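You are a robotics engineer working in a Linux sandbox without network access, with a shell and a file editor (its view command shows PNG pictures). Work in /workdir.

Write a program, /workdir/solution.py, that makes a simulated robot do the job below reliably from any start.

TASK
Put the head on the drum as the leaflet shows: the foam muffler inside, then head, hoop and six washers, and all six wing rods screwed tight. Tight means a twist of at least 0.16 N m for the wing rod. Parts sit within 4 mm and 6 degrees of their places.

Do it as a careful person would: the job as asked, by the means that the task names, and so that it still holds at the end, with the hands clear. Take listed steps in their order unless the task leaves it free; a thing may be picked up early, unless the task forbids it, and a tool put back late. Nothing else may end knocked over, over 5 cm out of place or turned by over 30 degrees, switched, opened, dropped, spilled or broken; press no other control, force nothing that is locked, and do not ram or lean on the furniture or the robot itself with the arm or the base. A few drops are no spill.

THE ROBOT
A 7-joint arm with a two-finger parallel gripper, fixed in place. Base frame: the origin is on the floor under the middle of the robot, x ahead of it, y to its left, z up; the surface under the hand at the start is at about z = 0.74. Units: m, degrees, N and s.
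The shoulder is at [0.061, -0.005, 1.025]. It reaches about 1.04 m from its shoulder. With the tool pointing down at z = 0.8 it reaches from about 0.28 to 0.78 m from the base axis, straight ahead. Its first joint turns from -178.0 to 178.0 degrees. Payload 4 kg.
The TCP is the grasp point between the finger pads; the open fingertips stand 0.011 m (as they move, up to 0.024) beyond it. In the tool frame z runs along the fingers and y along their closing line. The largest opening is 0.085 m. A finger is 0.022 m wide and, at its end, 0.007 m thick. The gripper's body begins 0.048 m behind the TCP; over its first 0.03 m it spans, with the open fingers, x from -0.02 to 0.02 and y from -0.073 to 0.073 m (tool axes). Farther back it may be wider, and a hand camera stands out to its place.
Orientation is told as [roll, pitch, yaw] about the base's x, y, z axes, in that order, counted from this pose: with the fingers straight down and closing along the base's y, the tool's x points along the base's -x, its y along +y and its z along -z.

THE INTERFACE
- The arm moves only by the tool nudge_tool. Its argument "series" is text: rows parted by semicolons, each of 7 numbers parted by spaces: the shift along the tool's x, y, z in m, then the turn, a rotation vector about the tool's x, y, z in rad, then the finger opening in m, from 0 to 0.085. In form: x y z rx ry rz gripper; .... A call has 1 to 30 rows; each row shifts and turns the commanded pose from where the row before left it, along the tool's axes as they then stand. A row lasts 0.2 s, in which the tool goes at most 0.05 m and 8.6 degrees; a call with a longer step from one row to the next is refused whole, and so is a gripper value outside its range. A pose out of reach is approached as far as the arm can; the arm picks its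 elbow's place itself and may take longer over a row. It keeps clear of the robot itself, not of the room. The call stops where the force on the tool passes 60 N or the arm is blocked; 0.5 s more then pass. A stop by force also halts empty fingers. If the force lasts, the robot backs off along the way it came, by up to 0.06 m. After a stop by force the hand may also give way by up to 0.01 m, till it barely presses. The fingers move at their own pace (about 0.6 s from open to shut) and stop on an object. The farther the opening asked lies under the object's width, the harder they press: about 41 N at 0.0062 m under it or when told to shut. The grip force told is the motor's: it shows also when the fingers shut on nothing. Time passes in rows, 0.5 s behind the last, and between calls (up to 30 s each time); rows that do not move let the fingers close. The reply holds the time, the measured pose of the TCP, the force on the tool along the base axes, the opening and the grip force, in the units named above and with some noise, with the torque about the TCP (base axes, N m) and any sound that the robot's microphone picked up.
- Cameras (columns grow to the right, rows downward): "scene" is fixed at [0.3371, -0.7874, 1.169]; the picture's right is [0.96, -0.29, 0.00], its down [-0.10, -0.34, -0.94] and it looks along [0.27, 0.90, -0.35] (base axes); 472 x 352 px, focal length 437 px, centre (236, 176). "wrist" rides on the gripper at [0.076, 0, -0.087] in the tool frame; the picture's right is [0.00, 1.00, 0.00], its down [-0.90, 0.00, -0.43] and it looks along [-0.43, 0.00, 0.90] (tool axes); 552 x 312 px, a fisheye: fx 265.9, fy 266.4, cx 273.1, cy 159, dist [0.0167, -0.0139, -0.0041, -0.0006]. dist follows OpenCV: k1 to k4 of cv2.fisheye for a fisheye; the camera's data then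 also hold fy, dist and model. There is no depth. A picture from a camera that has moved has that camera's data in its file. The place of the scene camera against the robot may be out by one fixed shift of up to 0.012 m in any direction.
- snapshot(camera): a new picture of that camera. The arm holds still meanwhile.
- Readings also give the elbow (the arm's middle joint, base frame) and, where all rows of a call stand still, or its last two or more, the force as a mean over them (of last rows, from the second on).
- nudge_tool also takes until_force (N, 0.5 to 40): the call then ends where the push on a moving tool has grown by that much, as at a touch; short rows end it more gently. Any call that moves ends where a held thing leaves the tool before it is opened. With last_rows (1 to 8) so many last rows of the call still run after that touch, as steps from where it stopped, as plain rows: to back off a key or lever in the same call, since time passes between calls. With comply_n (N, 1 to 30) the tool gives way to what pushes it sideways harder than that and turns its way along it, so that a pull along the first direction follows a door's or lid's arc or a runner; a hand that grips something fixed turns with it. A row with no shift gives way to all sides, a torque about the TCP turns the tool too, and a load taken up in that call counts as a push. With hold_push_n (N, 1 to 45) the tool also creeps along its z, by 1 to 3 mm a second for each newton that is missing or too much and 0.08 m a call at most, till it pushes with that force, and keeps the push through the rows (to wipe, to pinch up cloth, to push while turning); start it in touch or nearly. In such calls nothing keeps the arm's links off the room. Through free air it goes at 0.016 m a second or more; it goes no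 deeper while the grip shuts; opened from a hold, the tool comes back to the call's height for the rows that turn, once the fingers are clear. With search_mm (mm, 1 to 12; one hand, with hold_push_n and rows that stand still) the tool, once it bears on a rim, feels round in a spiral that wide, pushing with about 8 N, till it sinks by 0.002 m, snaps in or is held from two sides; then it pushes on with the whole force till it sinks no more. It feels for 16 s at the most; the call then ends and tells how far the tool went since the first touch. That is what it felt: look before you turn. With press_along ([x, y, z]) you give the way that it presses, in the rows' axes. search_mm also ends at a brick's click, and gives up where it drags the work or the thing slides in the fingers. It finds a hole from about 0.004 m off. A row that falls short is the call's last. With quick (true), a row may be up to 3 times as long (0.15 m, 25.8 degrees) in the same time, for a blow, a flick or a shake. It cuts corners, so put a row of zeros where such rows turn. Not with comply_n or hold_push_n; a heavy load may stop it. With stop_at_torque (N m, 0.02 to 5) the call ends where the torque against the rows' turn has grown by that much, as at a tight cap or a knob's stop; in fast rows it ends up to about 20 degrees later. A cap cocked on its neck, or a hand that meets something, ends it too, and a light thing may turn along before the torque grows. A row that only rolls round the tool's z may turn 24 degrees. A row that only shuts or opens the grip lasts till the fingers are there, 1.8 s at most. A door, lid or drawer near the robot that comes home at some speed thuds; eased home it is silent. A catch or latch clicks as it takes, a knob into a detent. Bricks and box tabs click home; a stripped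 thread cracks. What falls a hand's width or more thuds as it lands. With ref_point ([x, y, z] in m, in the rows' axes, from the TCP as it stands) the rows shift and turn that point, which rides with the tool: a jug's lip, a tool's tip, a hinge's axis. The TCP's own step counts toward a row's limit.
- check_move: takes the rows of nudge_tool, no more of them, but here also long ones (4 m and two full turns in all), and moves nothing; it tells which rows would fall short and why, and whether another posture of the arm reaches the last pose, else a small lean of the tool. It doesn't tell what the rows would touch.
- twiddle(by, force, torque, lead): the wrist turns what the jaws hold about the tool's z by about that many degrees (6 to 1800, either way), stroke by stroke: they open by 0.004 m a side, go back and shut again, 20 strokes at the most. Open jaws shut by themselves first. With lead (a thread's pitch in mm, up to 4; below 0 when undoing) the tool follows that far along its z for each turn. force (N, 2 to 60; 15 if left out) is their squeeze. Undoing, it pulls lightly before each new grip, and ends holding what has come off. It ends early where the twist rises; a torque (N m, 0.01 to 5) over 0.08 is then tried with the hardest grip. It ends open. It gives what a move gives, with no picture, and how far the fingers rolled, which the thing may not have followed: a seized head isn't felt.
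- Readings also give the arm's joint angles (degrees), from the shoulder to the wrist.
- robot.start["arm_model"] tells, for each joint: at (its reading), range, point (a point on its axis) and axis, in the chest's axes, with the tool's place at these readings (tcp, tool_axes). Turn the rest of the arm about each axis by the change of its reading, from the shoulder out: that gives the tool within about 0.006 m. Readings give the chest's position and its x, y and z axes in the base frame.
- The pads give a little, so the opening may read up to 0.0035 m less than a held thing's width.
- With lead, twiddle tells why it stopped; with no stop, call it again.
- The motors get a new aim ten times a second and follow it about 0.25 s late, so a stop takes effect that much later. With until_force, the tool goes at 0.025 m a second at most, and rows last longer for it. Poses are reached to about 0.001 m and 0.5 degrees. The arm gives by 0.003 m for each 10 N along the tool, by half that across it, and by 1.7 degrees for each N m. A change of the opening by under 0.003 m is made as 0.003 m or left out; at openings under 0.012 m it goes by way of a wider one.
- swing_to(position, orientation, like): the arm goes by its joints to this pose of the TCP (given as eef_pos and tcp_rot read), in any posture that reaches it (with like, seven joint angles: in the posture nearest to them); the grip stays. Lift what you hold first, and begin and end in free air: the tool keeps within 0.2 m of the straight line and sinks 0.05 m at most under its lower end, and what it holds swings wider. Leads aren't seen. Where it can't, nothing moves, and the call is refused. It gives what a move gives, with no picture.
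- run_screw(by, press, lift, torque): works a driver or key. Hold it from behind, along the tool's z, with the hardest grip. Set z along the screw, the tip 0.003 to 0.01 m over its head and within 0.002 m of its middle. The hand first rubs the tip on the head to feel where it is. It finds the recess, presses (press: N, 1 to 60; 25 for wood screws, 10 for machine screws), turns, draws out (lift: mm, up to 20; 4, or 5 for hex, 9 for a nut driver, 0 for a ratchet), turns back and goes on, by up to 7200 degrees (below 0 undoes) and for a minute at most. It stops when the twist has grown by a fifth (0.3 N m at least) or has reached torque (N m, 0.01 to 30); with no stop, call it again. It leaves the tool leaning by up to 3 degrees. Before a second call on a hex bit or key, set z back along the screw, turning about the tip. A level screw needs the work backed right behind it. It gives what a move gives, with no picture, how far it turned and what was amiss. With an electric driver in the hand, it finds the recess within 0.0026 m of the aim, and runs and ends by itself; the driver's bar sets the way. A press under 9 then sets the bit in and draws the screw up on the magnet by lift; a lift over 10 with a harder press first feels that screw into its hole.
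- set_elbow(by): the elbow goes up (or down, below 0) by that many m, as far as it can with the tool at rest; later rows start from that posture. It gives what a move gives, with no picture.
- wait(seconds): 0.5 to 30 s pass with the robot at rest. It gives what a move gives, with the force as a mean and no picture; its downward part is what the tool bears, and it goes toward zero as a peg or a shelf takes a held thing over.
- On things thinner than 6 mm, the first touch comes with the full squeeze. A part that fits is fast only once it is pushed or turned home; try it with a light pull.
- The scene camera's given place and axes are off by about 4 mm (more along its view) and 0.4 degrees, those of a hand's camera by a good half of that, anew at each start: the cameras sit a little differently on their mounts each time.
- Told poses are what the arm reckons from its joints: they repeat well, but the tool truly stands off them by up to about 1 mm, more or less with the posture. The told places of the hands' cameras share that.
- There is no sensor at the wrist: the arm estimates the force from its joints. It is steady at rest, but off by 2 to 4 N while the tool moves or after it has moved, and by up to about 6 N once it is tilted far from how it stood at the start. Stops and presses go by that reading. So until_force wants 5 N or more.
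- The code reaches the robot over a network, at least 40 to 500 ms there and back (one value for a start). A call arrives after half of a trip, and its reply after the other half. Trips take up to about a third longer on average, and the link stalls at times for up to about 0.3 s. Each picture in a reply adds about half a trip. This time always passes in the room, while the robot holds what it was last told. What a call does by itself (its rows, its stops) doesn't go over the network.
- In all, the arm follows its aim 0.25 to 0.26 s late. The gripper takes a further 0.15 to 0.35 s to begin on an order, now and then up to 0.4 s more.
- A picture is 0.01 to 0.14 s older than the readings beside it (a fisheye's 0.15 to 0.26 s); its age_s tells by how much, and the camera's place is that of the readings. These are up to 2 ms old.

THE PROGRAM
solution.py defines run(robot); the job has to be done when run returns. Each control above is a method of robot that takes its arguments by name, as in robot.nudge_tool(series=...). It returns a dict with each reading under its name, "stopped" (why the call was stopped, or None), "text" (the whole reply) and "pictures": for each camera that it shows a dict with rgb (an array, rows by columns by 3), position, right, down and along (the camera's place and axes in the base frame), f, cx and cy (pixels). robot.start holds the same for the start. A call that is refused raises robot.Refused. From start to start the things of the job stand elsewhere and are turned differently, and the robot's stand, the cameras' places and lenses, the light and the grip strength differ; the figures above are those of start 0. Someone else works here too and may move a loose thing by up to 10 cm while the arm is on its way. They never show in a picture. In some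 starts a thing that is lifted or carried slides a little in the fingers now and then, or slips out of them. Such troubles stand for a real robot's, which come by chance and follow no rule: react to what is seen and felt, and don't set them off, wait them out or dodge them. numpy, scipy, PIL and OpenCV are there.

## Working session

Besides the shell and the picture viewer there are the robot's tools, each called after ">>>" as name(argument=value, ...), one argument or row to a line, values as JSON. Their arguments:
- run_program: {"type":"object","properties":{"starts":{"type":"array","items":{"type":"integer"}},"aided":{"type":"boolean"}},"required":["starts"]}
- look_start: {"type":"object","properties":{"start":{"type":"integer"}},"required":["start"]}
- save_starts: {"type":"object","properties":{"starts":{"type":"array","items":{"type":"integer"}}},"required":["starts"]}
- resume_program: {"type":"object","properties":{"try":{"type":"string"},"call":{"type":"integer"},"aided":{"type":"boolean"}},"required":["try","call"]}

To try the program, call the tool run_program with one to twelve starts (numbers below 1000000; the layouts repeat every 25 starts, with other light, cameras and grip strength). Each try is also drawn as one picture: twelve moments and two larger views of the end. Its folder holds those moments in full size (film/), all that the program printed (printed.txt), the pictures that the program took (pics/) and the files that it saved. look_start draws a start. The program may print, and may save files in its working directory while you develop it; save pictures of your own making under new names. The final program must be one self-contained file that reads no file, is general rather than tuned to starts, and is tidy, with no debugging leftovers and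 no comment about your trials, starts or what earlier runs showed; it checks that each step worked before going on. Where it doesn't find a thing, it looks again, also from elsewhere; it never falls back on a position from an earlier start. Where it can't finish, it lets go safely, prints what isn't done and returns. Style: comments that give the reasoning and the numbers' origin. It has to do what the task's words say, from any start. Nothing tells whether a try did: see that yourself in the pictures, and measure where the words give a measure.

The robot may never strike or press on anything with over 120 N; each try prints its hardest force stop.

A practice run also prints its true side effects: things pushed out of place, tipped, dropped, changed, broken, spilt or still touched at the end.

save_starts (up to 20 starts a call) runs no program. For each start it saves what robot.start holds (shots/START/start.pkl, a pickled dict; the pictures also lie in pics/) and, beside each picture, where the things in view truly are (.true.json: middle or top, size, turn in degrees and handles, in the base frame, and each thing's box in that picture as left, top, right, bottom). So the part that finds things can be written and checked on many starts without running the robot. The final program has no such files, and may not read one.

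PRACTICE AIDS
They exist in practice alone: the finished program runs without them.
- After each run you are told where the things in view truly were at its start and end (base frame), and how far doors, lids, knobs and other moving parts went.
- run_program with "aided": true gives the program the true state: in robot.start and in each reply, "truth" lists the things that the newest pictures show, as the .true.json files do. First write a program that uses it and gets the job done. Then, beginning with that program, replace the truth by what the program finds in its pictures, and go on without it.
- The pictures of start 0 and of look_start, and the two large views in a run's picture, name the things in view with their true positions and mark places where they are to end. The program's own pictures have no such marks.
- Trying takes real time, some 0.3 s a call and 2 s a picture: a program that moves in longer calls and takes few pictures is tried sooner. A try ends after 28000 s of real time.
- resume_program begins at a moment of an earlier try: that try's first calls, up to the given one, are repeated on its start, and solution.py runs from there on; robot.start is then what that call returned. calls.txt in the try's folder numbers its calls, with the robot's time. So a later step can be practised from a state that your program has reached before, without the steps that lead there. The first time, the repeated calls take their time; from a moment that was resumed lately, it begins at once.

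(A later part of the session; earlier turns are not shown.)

```bash
cd /workdir && cat src/j_bench.py
```

```text
# ---------------------------------------------------------------------------- looking about

class Bench:
    """What is known of the things on the table, and the ways to look at them."""

    def __init__(self, robot):
        self.robot, self.arm = robot, Arm(robot)
        self.mount = np.zeros(6)
        self.gain = colour_gain(robot.start["pictures"]["wrist"]["rgb"])
        self.board = self.shell = self.head = self.hoop = self.muffler = None
        self.rods, self.cloths = [], []
        self.washers, self.screwed = {}, {}     # on the drum, by the number of the lug

    def parts(self):
        """The drum's parts as solids, but for the rods."""
        solids = []
        if self.shell is not None:
            p, R = self.shell
            solids += [post(p, Board.TOP, 0.829, 0.1015, 0.0945),
                       post(p, Board.TOP, SHELL_FLOOR + 0.003, 0.1)]
            solids += [Box(p + R @ (lug * 0.94) - UP * 0.02, R @ turn(UP, 60 * k), [0.016, 0.008, 0.02])
                       for k, lug in enumerate(six())]
        if self.head is not None:
            p, R = self.head
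            solids += [Cylinder(p - 0.013 * R[:, 2], p, 0.107)]
        if self.hoop is not None:
            p, R = self.hoop
            solids += [Cylinder(p - 0.014 * R[:, 2], p + 0.016 * R[:, 2], 0.106, 0.103)]
            solids += [Cylinder(p + R @ (ear - 0.003 * UP), p + R @ ear, 0.012) for ear in six()]
        if self.muffler is not None:
            p, R = self.muffler
            solids += [Cylinder(p - 0.0305 * R[:, 2], p + 0.0305 * R[:, 2], 0.0275)]
        return solids + [post(p, EAR_TOP, EAR_TOP + 0.009, 0.008) for p in self.washers.values()]

    def chrome(self):
        """What looks like a loose rod but is none, as convex parts: the hoop, the lugs and the standing rods."""
        (p, R), (centre, axes) = self.hoop, self.shell
        wall = [np.vstack([barrel(r, -0.015, 0.017, 36)[[k, (k + 1) % 36, k + 36, (k + 1) % 36 + 36]]
                           for r in (0.101, 0.11)]) for k in range(36)]
        return ([p + part @ R.T for part in wall + [ear + ring(0.014, n=8) for ear in six()]]
                + [centre + (lug + barrel(0.009, -0.04, 0, 8)) @ axes.T for lug in six()]
                + [part for rod in self.standing() for part in rod.parts()])

    def racked(self):
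        return sorted([rod for rod in self.rods if rod.hole is not None], key=lambda rod: rod.hole)

    def standing(self):
        return self.racked() + list(self.screwed.values())

    def fixed(self):
        """All that the hand must not touch."""
        rods = [solid for rod in self.standing() for solid in rod.solids]
        return self.board.solids + self.board.surroundings + self.parts() + rods

    def loose(self):
        """What takes no harm from a light touch."""
        return self.cloths + [solid for rod in self.rods if rod.hole is None for solid in rod.solids]

    def solids(self):
        return self.fixed() + self.loose() if self.board else []

    @contextmanager
    def without(self, rod):
        """Leaves a rod out of the solids for a while, to plan what is to be done with it."""
        self.rods.remove(rod)
        try:
            yield
        finally:
            self.rods.append(rod)

    def lugs(self):
        return self.shell[0] + six() @ self.shell[1].T

    def ears(self):
        return self.hoop[0] + six() @ self.hoop[1].T

    def free_places(self, room):
        """Places on the table before the board with that much room about them, each with a cost."""
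        places = self.board.grid((-0.27, -0.3), (-0.22, 0.4), 0.04, [TABLE])
        gap = np.min([solid.distance(places + UP * 0.02) for solid in self.solids()], 0)
        return [(300 * max(0.1 - g, 0), p) for g, p in zip(gap, places) if g > room and 0.4 < np.hypot(*p[:2]) < 0.62]

    def go(self, p, R):
        self.arm.travel(p, R, self.solids())

    def picture(self, screened=False):
        """A picture from where the hand is. `screened` takes the shell and the head to hide what is behind."""
        arm = self.arm
        arm.rest()          # the picture is up to 0.26 s older than the readings
        screens = list(self.board.solids) if self.board else []
        if screened:
            screens += [post(self.shell[0], Board.TOP, 0.829, 0.1015),
                        Cylinder(self.head[0] - 0.013 * self.head[1][:, 2], self.head[0], 0.107)]
        reply = self.robot.snapshot(camera="wrist")
        KEEP(self, reply)
        return View(reply["pictures"]["wrist"], self.mount, self.gain, (arm.p, arm.R, arm.opening), screens)

    def vantage(self, eye, target, yaws):
        """A pose of the tool that has its camera at the eye and the target clear of the fingers in the
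        picture, or None. The camera is best on the far side of the tool, for the last joint's sake."""
        arm, solids, hand = self.arm, self.solids(), hand_shape(0.085)
        options = [tool(bearing(eye) + 180 + yaw, -lean) for yaw in yaws for lean in (12, 2, 24, -10, 36, -22, 48)]
        if len(yaws) > 1 and abs(arm.q[6]) < 70 and arm.aim_R[2, 2] < -0.85:
            options.insert(0, arm.aim_R)
        found = []
        for R in options:
            x, y, z = R.T @ unit(target - eye)
            p = eye - R @ CAMERA
            if 5 < np.degrees(np.arctan2(-x, z)) < 29 and abs(y) < 0.45 and clearance(p, R, hand, solids) > 0.016:
                found += [(arm.kin.awkward(q), len(found), p, R) for q in arm.postures(p, R)[:1]]
                if found and (found[-1][0] < 20 or len(found) == 4):
                    break
        return min(found)[2:] if found else None

    def looks(self, target, offsets, most=9, screened=False, yaws=(0, 25, -25, 50, -50, 80, -80, 115, -115)):
        """Pictures of the target from these offsets in the board's axes, or from higher up or nearer to the
        robot if need be; but no two from nearly the same place."""
        views = []
        for offset in offsets:
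            eye = target + self.board.axes @ offset
            eyes = [eye + UP * up - unit(at(eye, 0)) * back for up, back in
                    ((0, 0), (0.02, 0), (0, 0.03), (0.04, 0), (0.02, 0.06), (0.07, 0.03), (0.04, 0.12), (0.1, 0.2))]
            poses = (self.vantage(eye, target, yaws) for eye in eyes
                     if all(angle(eye - target, view.origin - target) > 14 for view in views))
            pose = next(filter(None, poses), None)
            if pose is not None:
                self.arm.grip = 0.085
                self.go(*pose)
                views.append(self.picture(screened))
            if len(views) == most:
                break
        if not views:
            raise Mishap("there is no place to look from")
        return views

    def look_down(self, target, yaws=None):
        """A picture of a small thing with the tool upright and the camera all but straight over it. Thus an
        error in its height hardly shifts it, and the camera's own error is the same wherever it is used."""
        options = []
        for yaw in yaws or bearing(target) + np.arange(90, 271, 30):
            R = tool(yaw)
            p = target + UP * 0.175 + R @ ([0.015, 0, 0] - CAMERA)
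            postures = self.arm.postures(p, R)
            if postures and clearance(p, R, hand_shape(round(self.arm.grip, 3)), self.solids()) > 0.008:
                options.append((self.arm.strain(postures[0]) + 0.2 * abs(postures[0][6]), yaw, p, R))
        if not options:
            return self.looks(target, [(0, 0, 0.18)])[0]
        self.go(*min(options, key=lambda option: option[0])[2:])
        return self.picture()

    def look_at_lug(self, k, height, other_way=False):
        """A picture from over lug k, always with the tool turned the same way, unless the other is asked for."""
        lug = at(self.lugs()[k], height)
        outward = bearing(lug - self.shell[0])
        yaws = sorted((outward, outward + 180), key=lambda yaw: abs(wrap(yaw - bearing(lug) - 180)))
        return self.look_down(lug, [yaws[other_way]])

    @staticmethod
    def sight(view, shape, pose, k):
        """Where lug or ear k of a part at about this pose shows, and the share of its outline that does."""
        axes = pose[1] @ turn(UP, 60 * k)
        p, _, share = fit([view], shape, pose[0], axes, [0.003, 0.003, 0, 0, 0, 0], (6, 4, 2, 2))
        return p + 0.121 * axes[:, 0], share

    def measure_lugs(self):
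        """Betters the shell's pose by close looks at two opposite lugs, while the hoop doesn't yet hide them."""
        (near, clear), (far, sharp) = [self.sight(self.look_at_lug(k, LUG_TOP), LUG, self.shell, k) for k in (3, 0)]
        LUGLOG(self, near, far, clear, sharp)
        if min(clear, sharp) > 0.5 and abs(np.linalg.norm(far - near) - 0.242) < 0.003:
            self.shell = (near + far) / 2, turn(UP, bearing(far - near))

    def find_the_board(self):
        """The board from the first picture or, failing that, from pictures all round."""
        views = [self.picture()]
        board, share = find_board(views)
        for azimuth in (0, 45, -45, 85, -85):
            if share > 0.28:
                break
            self.go(0.5 * heading(azimuth) + UP * 1.08, tool(azimuth + 180, -15))
            views.append(self.picture())
            board, share = find_board(views)
        if share <= 0.28:
            raise Failed("the work board is not in sight")
        self.set_board(board)

    def set_board(self, board):
        """Until they are looked at, the big parts are taken to be where the board has room for them."""
        self.board = board
        self.shell = board.place(0.035, 0, LUG_TOP), board.axes
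        self.hoop = board.place(0.025, -0.295, EAR_ON_BOARD), board.axes
        self.head = board.place(0.022, 0.295, FILM_ON_PEDESTAL), board.axes

    def calibrate(self):
        views = []
        for shift in (0.0, 0.03, -0.03):
            row = self.board.place(Board.ROW, -0.29 + shift, Board.STRIP_TOP)
            for yaw, offset in ((-85, (0, -0.03, 0.2)), (0, (0, 0, 0.18)), (85, (0, 0.03, 0.2))):
                views += self.looks(row, [offset], yaws=[yaw])
            result = calibrate(views, self.board)
            if result is not None:
                self.mount = result[0]
                self.set_board(result[1])
                return
        raise Failed("the washers are not in sight")

    def tour(self, wide):
        """Pictures of the table before the board and of the board about the rack or, with `wide`, of all."""
        front = (-0.52, -0.38, -0.23, -0.08, 0.07, 0.21, 0.34, 0.47) if wide else (-0.22, -0.09, 0.05, 0.2, 0.33, 0.46)
        stops = [(-0.25, b) for b in front] + [(-0.085, b) for b in reversed(front) if wide or b > -0.1]
        stops += [(0.08, b) for b in front if wide]
        views = []
        for a, b in stops:
            with suppress(Mishap):      # the far corners may be out of reach
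                views += self.looks(self.board.place(a + 0.02, b, 0.76), [(-0.02, 0, 0.25)], screened=True)
        return views

    def rods_in(self, views, corner, far_corner, least):
        """The loose rods that the pictures show in this part of the board's frame, the top of the drum included."""
        evidence, headed = [rod_evidence(view) for view in views], bool(self.head[0][2] > LUG_TOP)
        for view, image in zip(views, evidence):
            erase(view, image, [at(self.shell[0], 0) + barrel(0.103, TABLE, FILM_TOP)])     # its gloss and its shadow
            if headed:
                image += film_evidence(view, self.head[0])
            erase(view, image, self.chrome())
        floors = self.board.solids + [post(self.head[0], Board.TOP, FILM_TOP, 0.08)] * headed
        others = self.parts() + self.cloths + [solid for rod in self.racked() for solid in rod.solids]
        return find_rods(views, evidence, self.board, corner, far_corner, floors, others, least)

    def check_hole(self, k, yaws=None):
        """Looks down on hole k of the rack, and notes and gives the rod in it, if any."""
        place = self.board.rack_holes[k] + UP * Rod.COLLAR
        rod = racked_rod(self.look_down(place, yaws), self.board, k)
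        self.rods = [other for other in self.rods if other.hole != k] + [rod] * (rod is not None)
        SHOW(self, 'hole %d' % k, [rod] * (rod is not None))
        return rod

    def expect_rod(self, p):
        """Notes a place where a rod is to be looked for."""
        self.rods.append(Rod(p, frame([1, 0, 0], UP)))

    def first_look(self):
        self.find_the_board()
        self.calibrate()
        self.muffler = find_muffler(self.survey(), self.board, (-0.36, -0.4), (0.0, 0.4))

    def survey(self, wide=False):
        """Looks for the cloths and the rods; gives the pictures."""
        views = self.tour(wide)
        self.cloths = find_cloths(views, self.board)
        self.board = aligned(views, self.board)
        filled = [k for k, hole in enumerate(self.board.rack_holes) if all(seen_hole(v, hole) is None for v in views)]
        self.rods = [rod for rod in map(self.check_hole, filled) if rod is not None]
        corners = ((-0.38, -0.62), (0.165, 0.6)) if wide else ((-0.35, -0.25), (0.03, 0.55))
        self.rods += self.rods_in(views, *corners, 250)
        SHOW(self, 'survey')
        return views

    def study(self, p, least):
        """Looks closely at the rods about a place, from the side that the rack doesn't hide, and gives the
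        one nearest to it, if any has that score."""
        a, b, _ = self.board.local(p)
        side = 1 if a > Board.ROW else -1
        offsets = [(u * side, v, 0.155) for u, v in ((0.012, -0.055), (0.055, 0), (0.012, 0.055), (0, 0), (-0.05, 0))]
        views = self.looks(p, offsets, 3, screened=True)
        found = self.rods_in(views, (a - 0.075, b - 0.075), (a + 0.075, b + 0.075), least)
        self.rods = found + [rod for rod in self.rods if rod.hole is not None or np.linalg.norm(rod.p - p) > 0.035
                             and all(np.linalg.norm(rod.p - new.p) > 0.018 for new in found)]
        SHOW(self, 'study', found)
        return min([rod for rod in found if np.linalg.norm(rod.p - p) < 0.05],
                   key=lambda rod: np.linalg.norm(rod.p - p), default=None)

    def over(self, p):
        return self.looks(p, [(-0.02, -0.06, 0.25), (-0.02, 0.06, 0.25), (-0.1, 0, 0.25)], 2)

    def locate(self, shape, guess):
        """Looks for the shell, the head or the hoop about the guess, then all over the board. Its pose is
        told so that the lugs keep their numbers, and the ears get those of their lugs."""
        places = [guess] + [self.board.place(a, b, guess[2]) for a in (0.02, -0.17) for b in (0.3, 0.15, 0, -0.15, -0.3)]
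        for place in sorted(places, key=lambda place: np.linalg.norm(place - guess)):
            views = self.over(place)
            pose = find_round(views, shape, place)
            if pose is not None and np.linalg.norm((pose[0] - place)[:2]) > 0.03:
                views = self.over(pose[0])
                pose = find_round(views, shape, pose[0])
            if pose is not None:
                ROUND(self, shape, pose, views)
                sixths = round(wrap(bearing(self.shell[1][:, 0]) - bearing(pose[1][:, 0])) / 60)
                return pose[0], pose[1] @ turn(UP, 60 * sixths)
        raise Failed("a part of the drum is not in sight")

    def locate_shell(self):
        self.shell = self.locate(SHELL, self.shell[0])

    def locate_drum(self):
        """Looks for the hoop on the drum anew. All that is in it has moved with it, and so has the shell if
        the move is more than the hoop's play."""
        old, was = self.hoop
        p, R = self.hoop = self.locate(DRUM, old)
        spin = turn(UP, bearing(R[:, 0]) - bearing(was[:, 0]))

        def moved(point):
            return at(p, old[2]) + spin @ (point - old)

        self.washers = {k: moved(washer) for k, washer in self.washers.items()}
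        self.screwed = {k: Rod(moved(rod.p), spin @ rod.R) for k, rod in self.screwed.items()}
        if len(self.screwed) > 1 or np.linalg.norm((self.ears() - self.lugs())[:, :2], axis=1).max() > 0.008:
            self.shell = at(p, LUG_TOP), spin @ self.shell[1]
            self.head = at(p, FILM_TOP), np.eye(3)

    def locate_washer(self, guess, known):
        """Looks closely for a washer about the guess, or else all over the table first; but for none of
        those at the known places."""
        for _ in range(4):
            if guess is None:
                views, corners = self.tour(wide=True), ((-0.38, -0.62), (0.165, 0.6))
            else:
                views = self.looks(guess, [(0, -0.08, 0.15), (-0.08, 0, 0.15), (0, 0.08, 0.15), (0.08, 0, 0.15)], 3, True)
                corners = self.board.local(guess)[:2] + [[-0.12], [0.12]]
            points = self.board.grid(*corners, 0.005, np.arange(TABLE + 0.004, 0.86, 0.004))
            washers = find_washers(views, points, self.board.solids + self.parts(),
                                   np.vstack([self.board.washer_seats, self.ears()]))
            washer = min([washer for washer in washers if all(np.linalg.norm(washer.p - p) > 0.008 for p in known)],
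                         key=lambda washer: 0 if guess is None else np.linalg.norm(washer.p - guess), default=None)
            if washer is not None and guess is not None and np.linalg.norm(washer.p - guess) < 0.03:
                STRAY(self, washer)
                return washer
            guess = washer and washer.p
        raise Failed("a washer is missing")

    def locate_muffler(self, guess):
        """Looks closely for the muffler about the guess, or else all over the table first."""
        for _ in range(4):
            if guess is None:
                pose = find_muffler(self.tour(wide=True), self.board, (-0.38, -0.6), (0.2, 0.6))
            else:
                a, b, _ = self.board.local(guess)
                views = self.looks(guess, [(0, -0.07, 0.2), (-0.07, 0, 0.2), (0, 0.07, 0.2)])
                pose = find_muffler(views, self.board, (a - 0.15, b - 0.2), (a + 0.15, b + 0.2))
                if pose is not None and np.linalg.norm(pose[0] - guess) < 0.04:
                    self.muffler = pose
                    MUFF(self, pose)
                    return
            guess = pose and pose[0]
        raise Failed("the muffler is not in sight")
```

```bash
cd /workdir && cat src/l_rack.py src/n_fasten.py
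```

```text
# ---------------------------------------------------------------------------- standing the rods in the rack

class Racking:
    """The rods lie about, but can be screwed in only when held from above. So each is taken with the tool
    leaning toward its tip, turned upright and stood in the rack. One that lies badly for that is first
    laid down elsewhere."""
    DEPTH = 0.016       # how far into its hole a rod is put before it is let slide home

    def __init__(self, hand):
        self.hand, self.bench, self.arm = hand, hand.bench, hand.arm

    def hole_poses(self, holes):
        """Poses of a rod put into these holes, each with a cost: far holes are a last resort, and rods
        that still lie by a hole would be harder to get at."""
        bench, poses = self.bench, []
        for k in holes:
            hole = bench.board.rack_holes[k]
            cost = 30 * (not self.arm.reaches(hole + UP * 0.09, tool(bearing(hole) + 180)))
            cost += sum(12 for rod in bench.rods if rod.hole is None and np.linalg.norm((rod.p - hole)[:2]) < 0.06)
            poses += [(cost, hole + UP * (Rod.TIP - self.DEPTH), frame(-UP, heading(yaw)))
                      for yaw in range(0, 360, 15)]
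        return poses

    def table_poses(self, rod):
        """Poses of the rod laid on free table with its tip pointing away from the robot."""
        poses, flat = [], at(rod.axis, 0) + 1e-6
        level = turn_onto(rod.axis, 0.8 * unit(flat) + 0.2 * rod.axis) @ rod.R
        for cost, p in self.bench.free_places(0.06):
            for yaw in (-60, -35, 35, 60):
                R = turn(UP, bearing(p) + yaw - bearing(level[:, 2])) @ level
                low = clearance(p, R, Rod.BALLS, [])
                poses.append((cost + 30 * np.linalg.norm(p - rod.p), p + UP * (0.003 - low), R))
        return poses

    def plan(self, rod, force):
        """A hold on the rod, the hole to put it in (None for the table) and its pose there; or None. Only
        with `force` may the fingers push other rods aside."""
        bench, arm = self.bench, self.arm
        holes = [k for k in range(6) if all(other.hole != k for other in bench.rods)]
        with bench.without(rod):
            fixed, loose = bench.fixed(), bench.loose()
            ways = (((ENDS, FLATS), True, self.hole_poses(holes), 0.003),
                    ((ENDS, FLATS, SHANK, LENGTH), False, self.table_poses(rod), -0.001))
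        for faces, upright, poses, least_gap in ways:
            for hold in islice(small_holds(rod, faces, fixed, loose, arm, upright), 8):
                k = None if hold.crowded and not force else best_placing(hold, poses, fixed + loose, arm, least_gap)
                if k is not None:
                    return hold, holes[k // 24] if upright else None, poses[k][1:]
        return None

    def stand(self, k, pose):
        """Brings the held rod over hole k, looks at its tip and the hole, and puts it in. The camera can't
        tell how far off the tip is, so that way is felt out. False if the hole isn't found."""
        arm, bench, hold = self.arm, self.bench, self.hand.hold
        p, R = hold.tool_pose(*pose)
        bench.go(p + UP * (self.DEPTH + 0.008), R)
        view = bench.picture()
        rod = Rod(*hold.thing_pose(arm.p, arm.R))
        place, axes, share = fit([view], Rod.STEM_SHAPE, rod.p, rod.R, [0.0007] * 3 + [3] * 3, (8, 5, 3, 2, 2))
        tip = Rod(place, axes).tip if share > 0.4 else rod.tip
        hole = bench.board.rack_holes[k]
        seen, _, clear = fit([view], HOLE, hole, np.eye(3), [0.001] * 3 + [0] * 3, (5, 3, 2))
        miss = at((seen if clear > 0.6 else hole) - tip, 0)
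        LOG('   hover share %.2f tip moved %s hole %.2f moved %s miss %s' % (share, (tip - rod.tip).round(4), clear, (seen - hole).round(4), miss.round(4)))
        TRUE_ROD(bench, hold)
        ahead = unit(at(hole - view.origin, 0))
        offsets = [(x * ahead + y * np.cross(UP, ahead)) / 1000 for x, y in
                   ((0, 0), (-2.6, 0), (2.6, 0), *product((-1.3, 1.3), (-2.2, 2.2)), (-5.2, 0), (5.2, 0))]
        return self.hand.feel_in(at(arm.p + miss, p[2]), R, offsets, self.DEPTH + 0.004, self.DEPTH / 2)

    def put_down(self, rod, k, pose):
        """Stands the held rod in hole k. If there is none, or it isn't found, the rod is laid on the table."""
        hand, bench, hold = self.hand, self.bench, self.hand.hold
        if k is not None and self.stand(k, pose):
            hand.let_go(hold.opening)
            if bench.check_hole(k) is None:
                bench.expect_rod(bench.board.rack_holes[k])
            return
        if k is not None:
            self.arm.shift(UP * 0.045)
            poses = self.table_poses(rod)
            k = best_placing(hold, poses, bench.solids(), self.arm, -0.001)
            if k is None:
                raise Mishap("there is no room to lay a rod down")
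            pose = poses[k][1:]
        hand.lay_down(pose)
        bench.rods.append(Rod(*pose))

    def take(self, rod, hold, lift=0.07):
        with self.bench.without(rod):
            self.hand.take(hold, lift)
        self.bench.rods.remove(rod)

    def drag(self, rod):
        """Lays the shut fingertips on the wing of a rod that no hold suits, and draws it toward more room."""
        bench, arm, hand = self.bench, self.arm, hand_shape(0.0)
        with bench.without(rod):
            fixed, loose = bench.fixed(), bench.loose()
        wing = rod.p + Rod.WING[:, :3] @ rod.R.T
        top = wing[wing[:, 2] > wing[:, 2].max() - 0.003].mean(0) + UP * 0.0015
        around = rod.p + 0.015 * rod.axis + np.vstack([ring(r, z) for r in (0.02, 0.035, 0.05) for z in (0, 0.02)])
        options = []
        for way in map(heading, range(0, 360, 15)):
            path = np.outer([0, 0.01, 0.02, 0.035], way)
            scrape = clearance(rod.p + path + UP * 0.002, rod.R, Rod.BALLS, fixed)
            if scrape.min() < min(scrape[0], 0) - 0.001:
                continue
            crowding = np.mean(gaps((around + path[-1])[:, None], -0.002, fixed + loose) < 0)
            cost = 300 * crowding + 300 * abs(np.hypot(*(top + path[-1])[:2]) - 0.55)
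            for lean, yaw, off in product((0, 15, 30), range(0, 360, 30), (0, 0.004, 0.007)):
                R = turn(np.cross(top, UP), lean) @ tool(bearing(way) + yaw)
                tips = hand[TIP_CORNERS, :3] @ R.T
                p = top + off * way - tips[tips[:, 2] < tips[:, 2].min() + 0.002].mean(0)
                options.append((cost + lean + 1500 * off + 8 * (yaw % 90 > 0), p, R, path))
        options = sorted(options, key=lambda option: option[0])
        for solids, (_, p, R, path) in product((fixed + loose, fixed), options):
            way = p + np.vstack([path - UP * 0.002, np.outer([0.02, 0.04], UP)])
            if clearance(way, R, hand, solids).min() > 0.001 and arm.reaches(p, R) and arm.reaches(way[-1], R):
                break
        else:
            return
        LOG('PLAN drag', bench.board.local(top), 'way %.0f lean %.0f' % (wrap(bearing(path[-1]) - bench.board.yaw), angle(R[:, 2], -UP)), 'cpu %.0f' % _t.process_time())
        arm.set_grip(0)
        bench.go(p + UP * 0.04, R)
        if arm.move(p + UP * 0.008, step=0.008, until_force=9):
            arm.move(p - UP * 0.005, step=0.0015, until_force=6)
        ST(arm, 'on wing %.4f' % (arm.p[2] - p[2]))
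        # After a touch the hand barely presses; 1.5 mm more is 5 N.
        arm.follow([(arm.aim_p + step - UP * 0.0015, R) for step in path], step=0.004, until_force=18)
        ST(arm, 'dragged')
        arm.shift(UP * 0.04, step=0.012)
        bench.rods.remove(rod)
        bench.expect_rod(rod.p + path[-2])

    def run(self, force, least=375):
        """Racks the loose rods that can be got at and have that score, those nearest to the rack first, while
        it is empty."""
        bench, passed = self.bench, []
        for _ in range(20):
            waiting = [rod for rod in bench.rods if rod.hole is None
                       and all(np.linalg.norm(rod.p - p) > 0.012 for p in passed)]
            if not waiting:
                return
            rod = min(waiting, key=lambda rod: bench.board.rack.distance(rod.p))
            with self.hand.mending():
                rod = bench.study(rod.p + 0.012 * rod.axis, least)
                plan = rod and self.plan(rod, force)
                if plan:
                    PLAN(rod, *plan)
                    self.take(rod, plan[0])
                    self.put_down(rod, *plan[1:])
                elif rod:
                    LOG('no plan', bench.board.local(rod.p))
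                    passed.append(rod.p)
                    if force and all(np.linalg.norm(rod.p - p) > 0.004 for p in passed[:-1]):
                        self.drag(rod)
            if self.hand.lost_at is not None:
                bench.expect_rod(at(self.hand.lost_at, Board.TOP))

    def rack_all(self):
        """Goes on till pictures have shown a rod in the rack for each lug that has none."""
        bench = self.bench
        for attempt, least in enumerate((375, 330, 300, 275, 250)):
            if attempt:
                bench.survey()
                if len(bench.rods) + len(bench.screwed) < 6:
                    bench.survey(wide=True)
            for force in (False, True):
                self.run(force, least)
                if len(bench.standing()) >= 6:
                    return


# ---------------------------------------------------------------------------- the washers

class Washers:
    ON_STRIP, ON_EAR = Board.STRIP_TOP + 0.0045, EAR_TOP + 0.0045      # heights of a washer's middle

    def __init__(self, hand):
        self.hand, self.bench, self.arm = hand, hand.bench, hand.arm
        self.seats = list(range(6))         # of the strip, where a washer may still be
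        self.lost_at = None

    def inspect(self, k):
        """Looks at ear k. Tells whether it is "bare" or has a washer that is "seated" or "askew", and where."""
        bench = self.bench
        for attempt in range(3):
            ear = at(bench.ears()[k], self.ON_EAR)
            view = bench.look_at_lug(k, ear[2], other_way=attempt == 1)
            washer, level = washer_near(view, ear)
            if washer is None:
                place, share = bench.sight(view, EAR, bench.hoop, k)
                EARLOG(bench, k, place, share, None)
                if share > 0.5:
                    return "bare", at(place, self.ON_EAR)
            else:
                EARLOG(bench, k, washer, level, ear)
                if level and np.linalg.norm(washer - ear) < 0.005:
                    return "seated", washer
            if attempt == 1:
                bench.locate_drum()
        if washer is None:
            raise Failed("an ear of the hoop is not in sight")
        return "askew", washer

    def upright_hold(self, p):
        """A hold from straight above, if can be with the tool turned as it is. The fingertips stop 2.5 mm over
        what the washer's body rests on. By a wall the pads take it near their edge, and must not take the wall."""
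        tcp, balls = p + UP * (tip_reach(0.016) - 0.002), np.array([[0, 0, 0, 0.011]])
        solids, shutting = self.bench.solids(), np.vstack([hand_shape(opening) for opening in (0.016, 0.02, 0.024)])
        for yaws in ([bearing(-self.arm.aim_R[:, 0])], bearing(p) + 180 + np.arange(-90, 91, 30)):
            holds = [(5000 * abs(shift), Hold(tcp + shift * heading(yaw), tool(yaw), 0.016, 0.03, UP, p, tool(yaw),
                                              balls, squeeze=0.012, slack=0.0018))
                     for yaw, shift in product(yaws, (0, 0.007, -0.007))]
            for hold in ranked(holds, solids, self.arm, 0.002):
                if clearance(hold.p, hold.R, shutting, solids) > 0.0005:
                    return hold
        return None

    def turn_stray(self, washer):
        """Stands a stray washer on free table or, if no hold allows that, lays it there; tells where."""
        bench, arm = self.bench, self.arm
        places = sorted(bench.free_places(0.05), key=lambda place: place[0] + 30 * np.linalg.norm(place[1] - washer.p))
        holds = list(islice(small_holds(washer, (ROUND_SIDE, HEIGHT), bench.fixed(), bench.loose(), arm, True), 10))
        for standing, hold in product((True, False), holds):
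            across = np.cross(hold.R[:, 1], UP)
            # The corner of a leaning pad may reach lower than the washer, which then has a little way to fall.
            poses = [(cost + 7000 * fall, at(p, TABLE + 0.008 + fall), turn(UP, yaw) @ turn_onto(washer.axis, axis) @ washer.R)
                     for axis in ([-UP] if standing else [across, -across, heading(bearing(washer.axis))])
                     for (cost, p), yaw, fall in product(places[:3], range(0, 360, 30), (0, 0.003, 0.006, 0.009))]
            k = best_placing(hold, poses, bench.solids(), arm, 0.0)
            if k is not None:
                LOG('PLAN washer', standing, hold.width, 'lean %.0f' % angle(hold.R[:, 2], -UP), poses[k][1])
                self.hand.take(hold)
                self.hand.lay_down(poses[k][1:])
                return poses[k][1]
        raise Failed("a washer can't be got at")

    def take_stray(self, guess):
        """Takes a washer that has left its place, after standing it on its stem if need be."""
        bench = self.bench
        known = [*bench.washers.values()] + [at(bench.board.washer_seats[k], self.ON_STRIP) for k in self.seats]
        for _ in range(5):
            washer = bench.locate_washer(guess, known)
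            hold = angle(washer.axis, -UP) < 15 and self.upright_hold(washer.p)
            if hold:
                return self.hand.take(hold, lift=0.05)
            guess = self.turn_stray(washer)
        raise Mishap("a washer doesn't stay on its stem")

    def take_next(self):
        """Takes the next washer from the strip or, when that is empty, from where one was lost."""
        bench = self.bench
        while self.seats:
            seat = at(bench.board.washer_seats[self.seats.pop(0)], self.ON_STRIP)
            p, level = washer_near(bench.look_down(seat), seat)
            if p is not None:
                WASHLOG(p)
                hold = level and self.upright_hold(p)
                return self.hand.take(hold, lift=0.05) if hold else self.take_stray(p)
        self.take_stray(self.lost_at)

    def put_in(self, ear, R):
        """Feels the held washer's stem, 3 mm long, into the ear's hole, which leaves it under 1 mm of play."""
        if R @ self.hand.hold.inner_p @ unit(at(ear - self.bench.hoop[0], 0)) > 0.003:
            R = turn(UP, 180) @ R       # it is at the pads' edge, and they would come down on the hoop
        p, R = self.hand.hold.tool_pose(ear - 0.0005 * UP, R)
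        self.bench.go(p + UP * 0.02, R)
        if not self.hand.feel_in(p, R, [np.zeros(3), *ring(0.0012, n=5), *ring(0.0024, n=8)], 0.007, 0.0022):
            raise Mishap("a washer didn't go into its ear")
        self.hand.let_go(0.026)

    def seat(self, k):
        """Sees to it that a washer sits in ear k, and notes just where."""
        bench = self.bench
        for _ in range(8):
            with self.hand.mending():
                bench.washers.pop(k, None)
                state, p = self.inspect(k)
                if state == "seated":
                    bench.washers[k] = p
                    return
                ear = p if state == "bare" else at(bench.ears()[k], self.ON_EAR)
                outward = bearing(ear - bench.hoop[0])
                R = min((tool(outward), tool(outward + 180)), key=lambda R: turn_between(R, self.arm.aim_R))
                if state == "askew":
                    self.take_stray(p)
                else:
                    self.take_next()
                self.put_in(ear, R)
                continue
            self.seats, self.lost_at = list(range(6)), self.hand.whereabouts(self.lost_at)      # put back, or lost
        raise Failed("a washer doesn't sit in its ear")


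# ---------------------------------------------------------------------------- screwing the rods in

class Screwing:
    THREAD = 0.809      # where a rod's tip meets the thread; six turns of 1 mm later it is tight
    TIGHT = 0.26        # N m: the 0.16 asked for, and several times the noise of the reading
    WIDE = 0.042        # the opening in which the fingers pass round a wing

    def __init__(self, hand, racking, washers):
        self.hand, self.racking, self.washers, self.bench, self.arm = hand, racking, washers, hand.bench, hand.arm
        self.turns = {}         # that each rod has made, by the number of its lug
        self.caught = set()     # the lugs whose rods have withstood a pull

    def next_rod(self):
        """Looks at the racked rod nearest to the drum; if there is none, all rods are sought and racked anew."""
        bench = self.bench
        for attempt in range(3):
            for old in bench.racked():
                rod = bench.check_hole(old.hole, [bearing(old.R[:, 0]), bearing(-old.R[:, 0])])
                if rod is not None:
                    return rod
            if attempt < 2:
                bench.locate_drum()
                self.racking.rack_all()
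        raise Failed("a rod is missing")

    def find_thread(self, p, R):
        """Lowers the rod, which is through its washer, toward the tool's place p, 4 mm short of which it should
        meet the thread. On the lug's top, 3 mm higher, it would topple; but it may as well have slid by that
        much in the fingers. So an early stop is compared with stops round about, as far as the hoop gives."""
        hand, straight = self.hand, [np.zeros(3)]
        around = [*ring(0.0015, n=4), *ring(0.003, n=7)][:11 if len(self.caught) < 2 else 4]
        if not (hand.feel_in(p, R, straight, 0.011, 0.0054)
                or hand.feel_in(p, R, around, 0.011, self.arm.p[2] - p[2] - 0.002)):
            hand.feel_in(p, R, straight, 0.011, 0)

    def insert(self, k):
        """Takes a rod from the rack and puts it through washer k into the lug."""
        bench, arm, hand = self.bench, self.arm, self.hand
        rod = self.next_rod()
        with bench.without(rod):
            fixed, loose, seat = bench.fixed(), bench.loose(), bench.washers[k]
        place = at(seat, LUG_TOP + 0.004 + Rod.TIP)
        poses = [(0, place, frame(-UP, heading(bearing(seat) + yaw))) for yaw in range(0, 360, 15)]
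        for hold in islice(small_holds(rod, (FLATS, ENDS), fixed, loose, arm, True), 12):
            i = best_placing(hold, poses, fixed + loose, arm, 0.002)
            if i is not None:
                break
        else:
            raise Failed("a rod in the rack can't be got at")
        PLAN(rod, hold, k, poses[i][1:])
        self.racking.take(rod, hold, lift=0.055)
        p, R = hold.tool_pose(*poses[i][1:])
        bench.go(p + UP * 0.035, R)
        # A rod that gives in the fingers swings about their closing line, so its tip is felt for across that.
        across = unit(np.cross(R[:, 1], UP))
        if not hand.feel_in(p, R, np.outer([0, 0.004, -0.004, 0.008, -0.008], across), 0.028, 0.008):
            self.racking.put_down(rod, rod.hole, (rod.p + UP * (Rod.TIP - Rod.COLLAR - Racking.DEPTH), rod.R))
            raise Mishap("a rod didn't go through its washer")
        # The hoop is still loose for the first rod, and can swing about that for the second: it comes along.
        drag = at(bench.lugs()[k] - seat, 0) * (len(self.caught) < 2)
        for other in self.caught:
            pinned = unit(at(bench.screwed[other].p - seat, 0))
            drag = drag - (drag @ pinned) * pinned
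        LOG('   drag', (drag * 1000).round(1))
        p = at(arm.aim_p + drag, p[2])
        arm.move(p, step=0.001)
        self.find_thread(p - UP * 0.011, R)
        place = hold.thing_pose(arm.aim_p, R)[0]
        hand.open(self.WIDE)
        bench.screwed[k], self.turns[k] = Rod(at(place, self.THREAD + Rod.TIP), poses[i][2]), 0.0

    def find_wing(self, k):
        """Looks at rod k again, for the drum shifts a little when a rod comes tight. False if it is gone."""
        bench = self.bench
        for attempt in range(3):
            if attempt == 2:
                bench.locate_drum()
            place = bench.screwed[k].p
            rod = wing_near(bench.look_at_lug(k, place[2], other_way=attempt == 1), place)
            WINGLOG(bench, k, rod)
            if rod is not None:
                bench.screwed[k] = rod
                return True
        if k not in self.caught:
            del bench.screwed[k]
        return k in self.caught

    def at_wing(self, k):
        """The TCP's place with the tool upright and the pads over all of the wing."""
        return self.bench.screwed[k].p + UP * (tip_reach(0.007) - 0.006)

    def take_wing(self, k):
        """Takes rod k by its wing's flats, with the tool upright and turned as far back as it can be in a
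        stroke; tells by how much it can then turn on."""
        bench, arm = self.bench, self.arm
        rod, p = bench.screwed[k], self.at_wing(k)
        middle = bearing(rod.p) + 180       # of the strokes; there the last joint is in the middle of its range
        back = wrap(bearing(rod.R[:, 0]) - middle - 10, 180) + 10
        if np.linalg.norm(arm.p - p) > 0.006 or angle(arm.R[:, 2], -UP) > 2:
            if np.linalg.norm(arm.p - p) < 0.03:
                arm.shift(UP * 0.035, step=0.012)
            arm.grip = self.WIDE
            bench.go(p + UP * 0.04, tool(middle))
            arm.move(p, step=0.008, until_force=9)
            arm.report_trouble()
        arm.roll(wrap(bearing(-arm.aim_R[:, 0]) - middle) - back)
        arm.refine(at_most=2)
        arm.move(p, tool(middle + back))
        if not 0.004 < arm.set_grip(0) < (0.016 if self.turns[k] > 5.8 else 0.01):     # a tight wing may stay aslant
            ST(arm, 'no wing')
            self.hand.let_go(self.WIDE)
            raise Mishap("the fingers missed a wing")
        return back + 90

    def twist(self):
        """The torque about the upright, as a mean at rest."""
        self.arm.rest(1.0)
        return self.arm.reply["ft_torque"][2]

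    def stroke(self, k):
        """Turns rod k by up to half a turn, and keeps hold of it. True if it met with resistance."""
        bench, arm = self.bench, self.arm
        left, resists = self.take_wing(k), False
        while left > 1 and not resists:
            # The thread ends hard. Lest the drum turn or the wing pry the fingers off, that is neared in slow steps.
            by, before = min(left, max((5.93 - self.turns[k]) * 360, 23)), arm.aim_R
            arm.roll(by, by / 360000, 15 if self.turns[k] + by / 360 < 5.94 else 6, stop_at_torque=0.35)
            self.turns[k] += (wrap(bearing(before[:, 0]) - bearing(arm.aim_R[:, 0]) - 100) + 100) / 360
            left, resists = left - by, arm.stopped or arm.opening > 0.0078
        bench.screwed[k] = Rod(at(bench.screwed[k].p, self.THREAD + Rod.TIP - min(self.turns[k], 6) / 1000),
                               frame(-UP, arm.aim_R[:, 1]))
        return resists

    def screw(self, k, turns):
        """Turns rod k till it has made that many turns in all, or is tight. True if it is."""
        arm = self.arm
        for _ in range(24):
            if self.turns[k] >= turns:
                break
            loaded = self.twist() if self.stroke(k) else None
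            ST(arm, 'turns %.2f off %s' % (self.turns[k], ((arm.p - self.at_wing(k)) * 1000).round(1))) if loaded is not None or turns - self.turns[k] < .1 else 0
            arm.set_grip(self.WIDE)
            # The reading has an offset, which shows once the fingers are open.
            if loaded is not None and TWIST(loaded, self.twist()) > self.TIGHT:
                return True
        return False

    def withstands_pull(self, k):
        """Pulls by 2.5 mm, which is 8 N if the thread holds: not quite enough to tip the drum."""
        arm = self.arm
        self.take_wing(k)
        arm.rest()
        height, force = arm.p[2], arm.force[2]
        arm.shift(UP * 0.0025, step=0.001)
        arm.rest()
        rise, pull = arm.p[2] - height, force - arm.force[2]
        LOG('      pull rise %.1f force %.1f' % (rise * 1000, pull))
        arm.shift(-UP * 0.0025, step=0.001)
        return rise < 0.0017 or pull > 3.5

    def start(self, k):
        """Sees to it that a rod is in lug k and that its thread has caught."""
        bench, arm = self.bench, self.arm
        for _ in range(6):
            with self.hand.mending():
                if k not in bench.screwed or not self.find_wing(k):
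                    self.washers.seat(k)
                    self.insert(k)
                self.screw(k, self.turns[k] + 1.8)
                if self.withstands_pull(k):
                    self.caught.add(k)
                    if len(self.caught) == 2:
                        bench.hoop = at(bench.shell[0], EAR_TOP), bench.shell[1]
                    self.hand.let_go(self.WIDE)
                    return
                arm.follow([(arm.aim_p, arm.aim_R)] * 3, hold_push_n=8, search_mm=5)
                ST(arm, 'searched ' + arm.reply['text'][-300:])
                bench.screwed[k], self.turns[k] = Rod(at(arm.p, self.THREAD + Rod.TIP), bench.screwed[k].R), 0.0
                self.hand.let_go(self.WIDE)
        raise Failed("a rod doesn't catch in its lug")

    def tighten(self, k):
        for _ in range(4):
            with self.hand.mending():
                if k not in self.caught or not self.find_wing(k):
                    self.start(k)
                tight = self.screw(k, max(self.turns[k], 6) + 2)
                self.hand.let_go(self.WIDE)
                if tight:
                    return
                self.caught.discard(k)
        raise Failed("a rod is not tight")
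```

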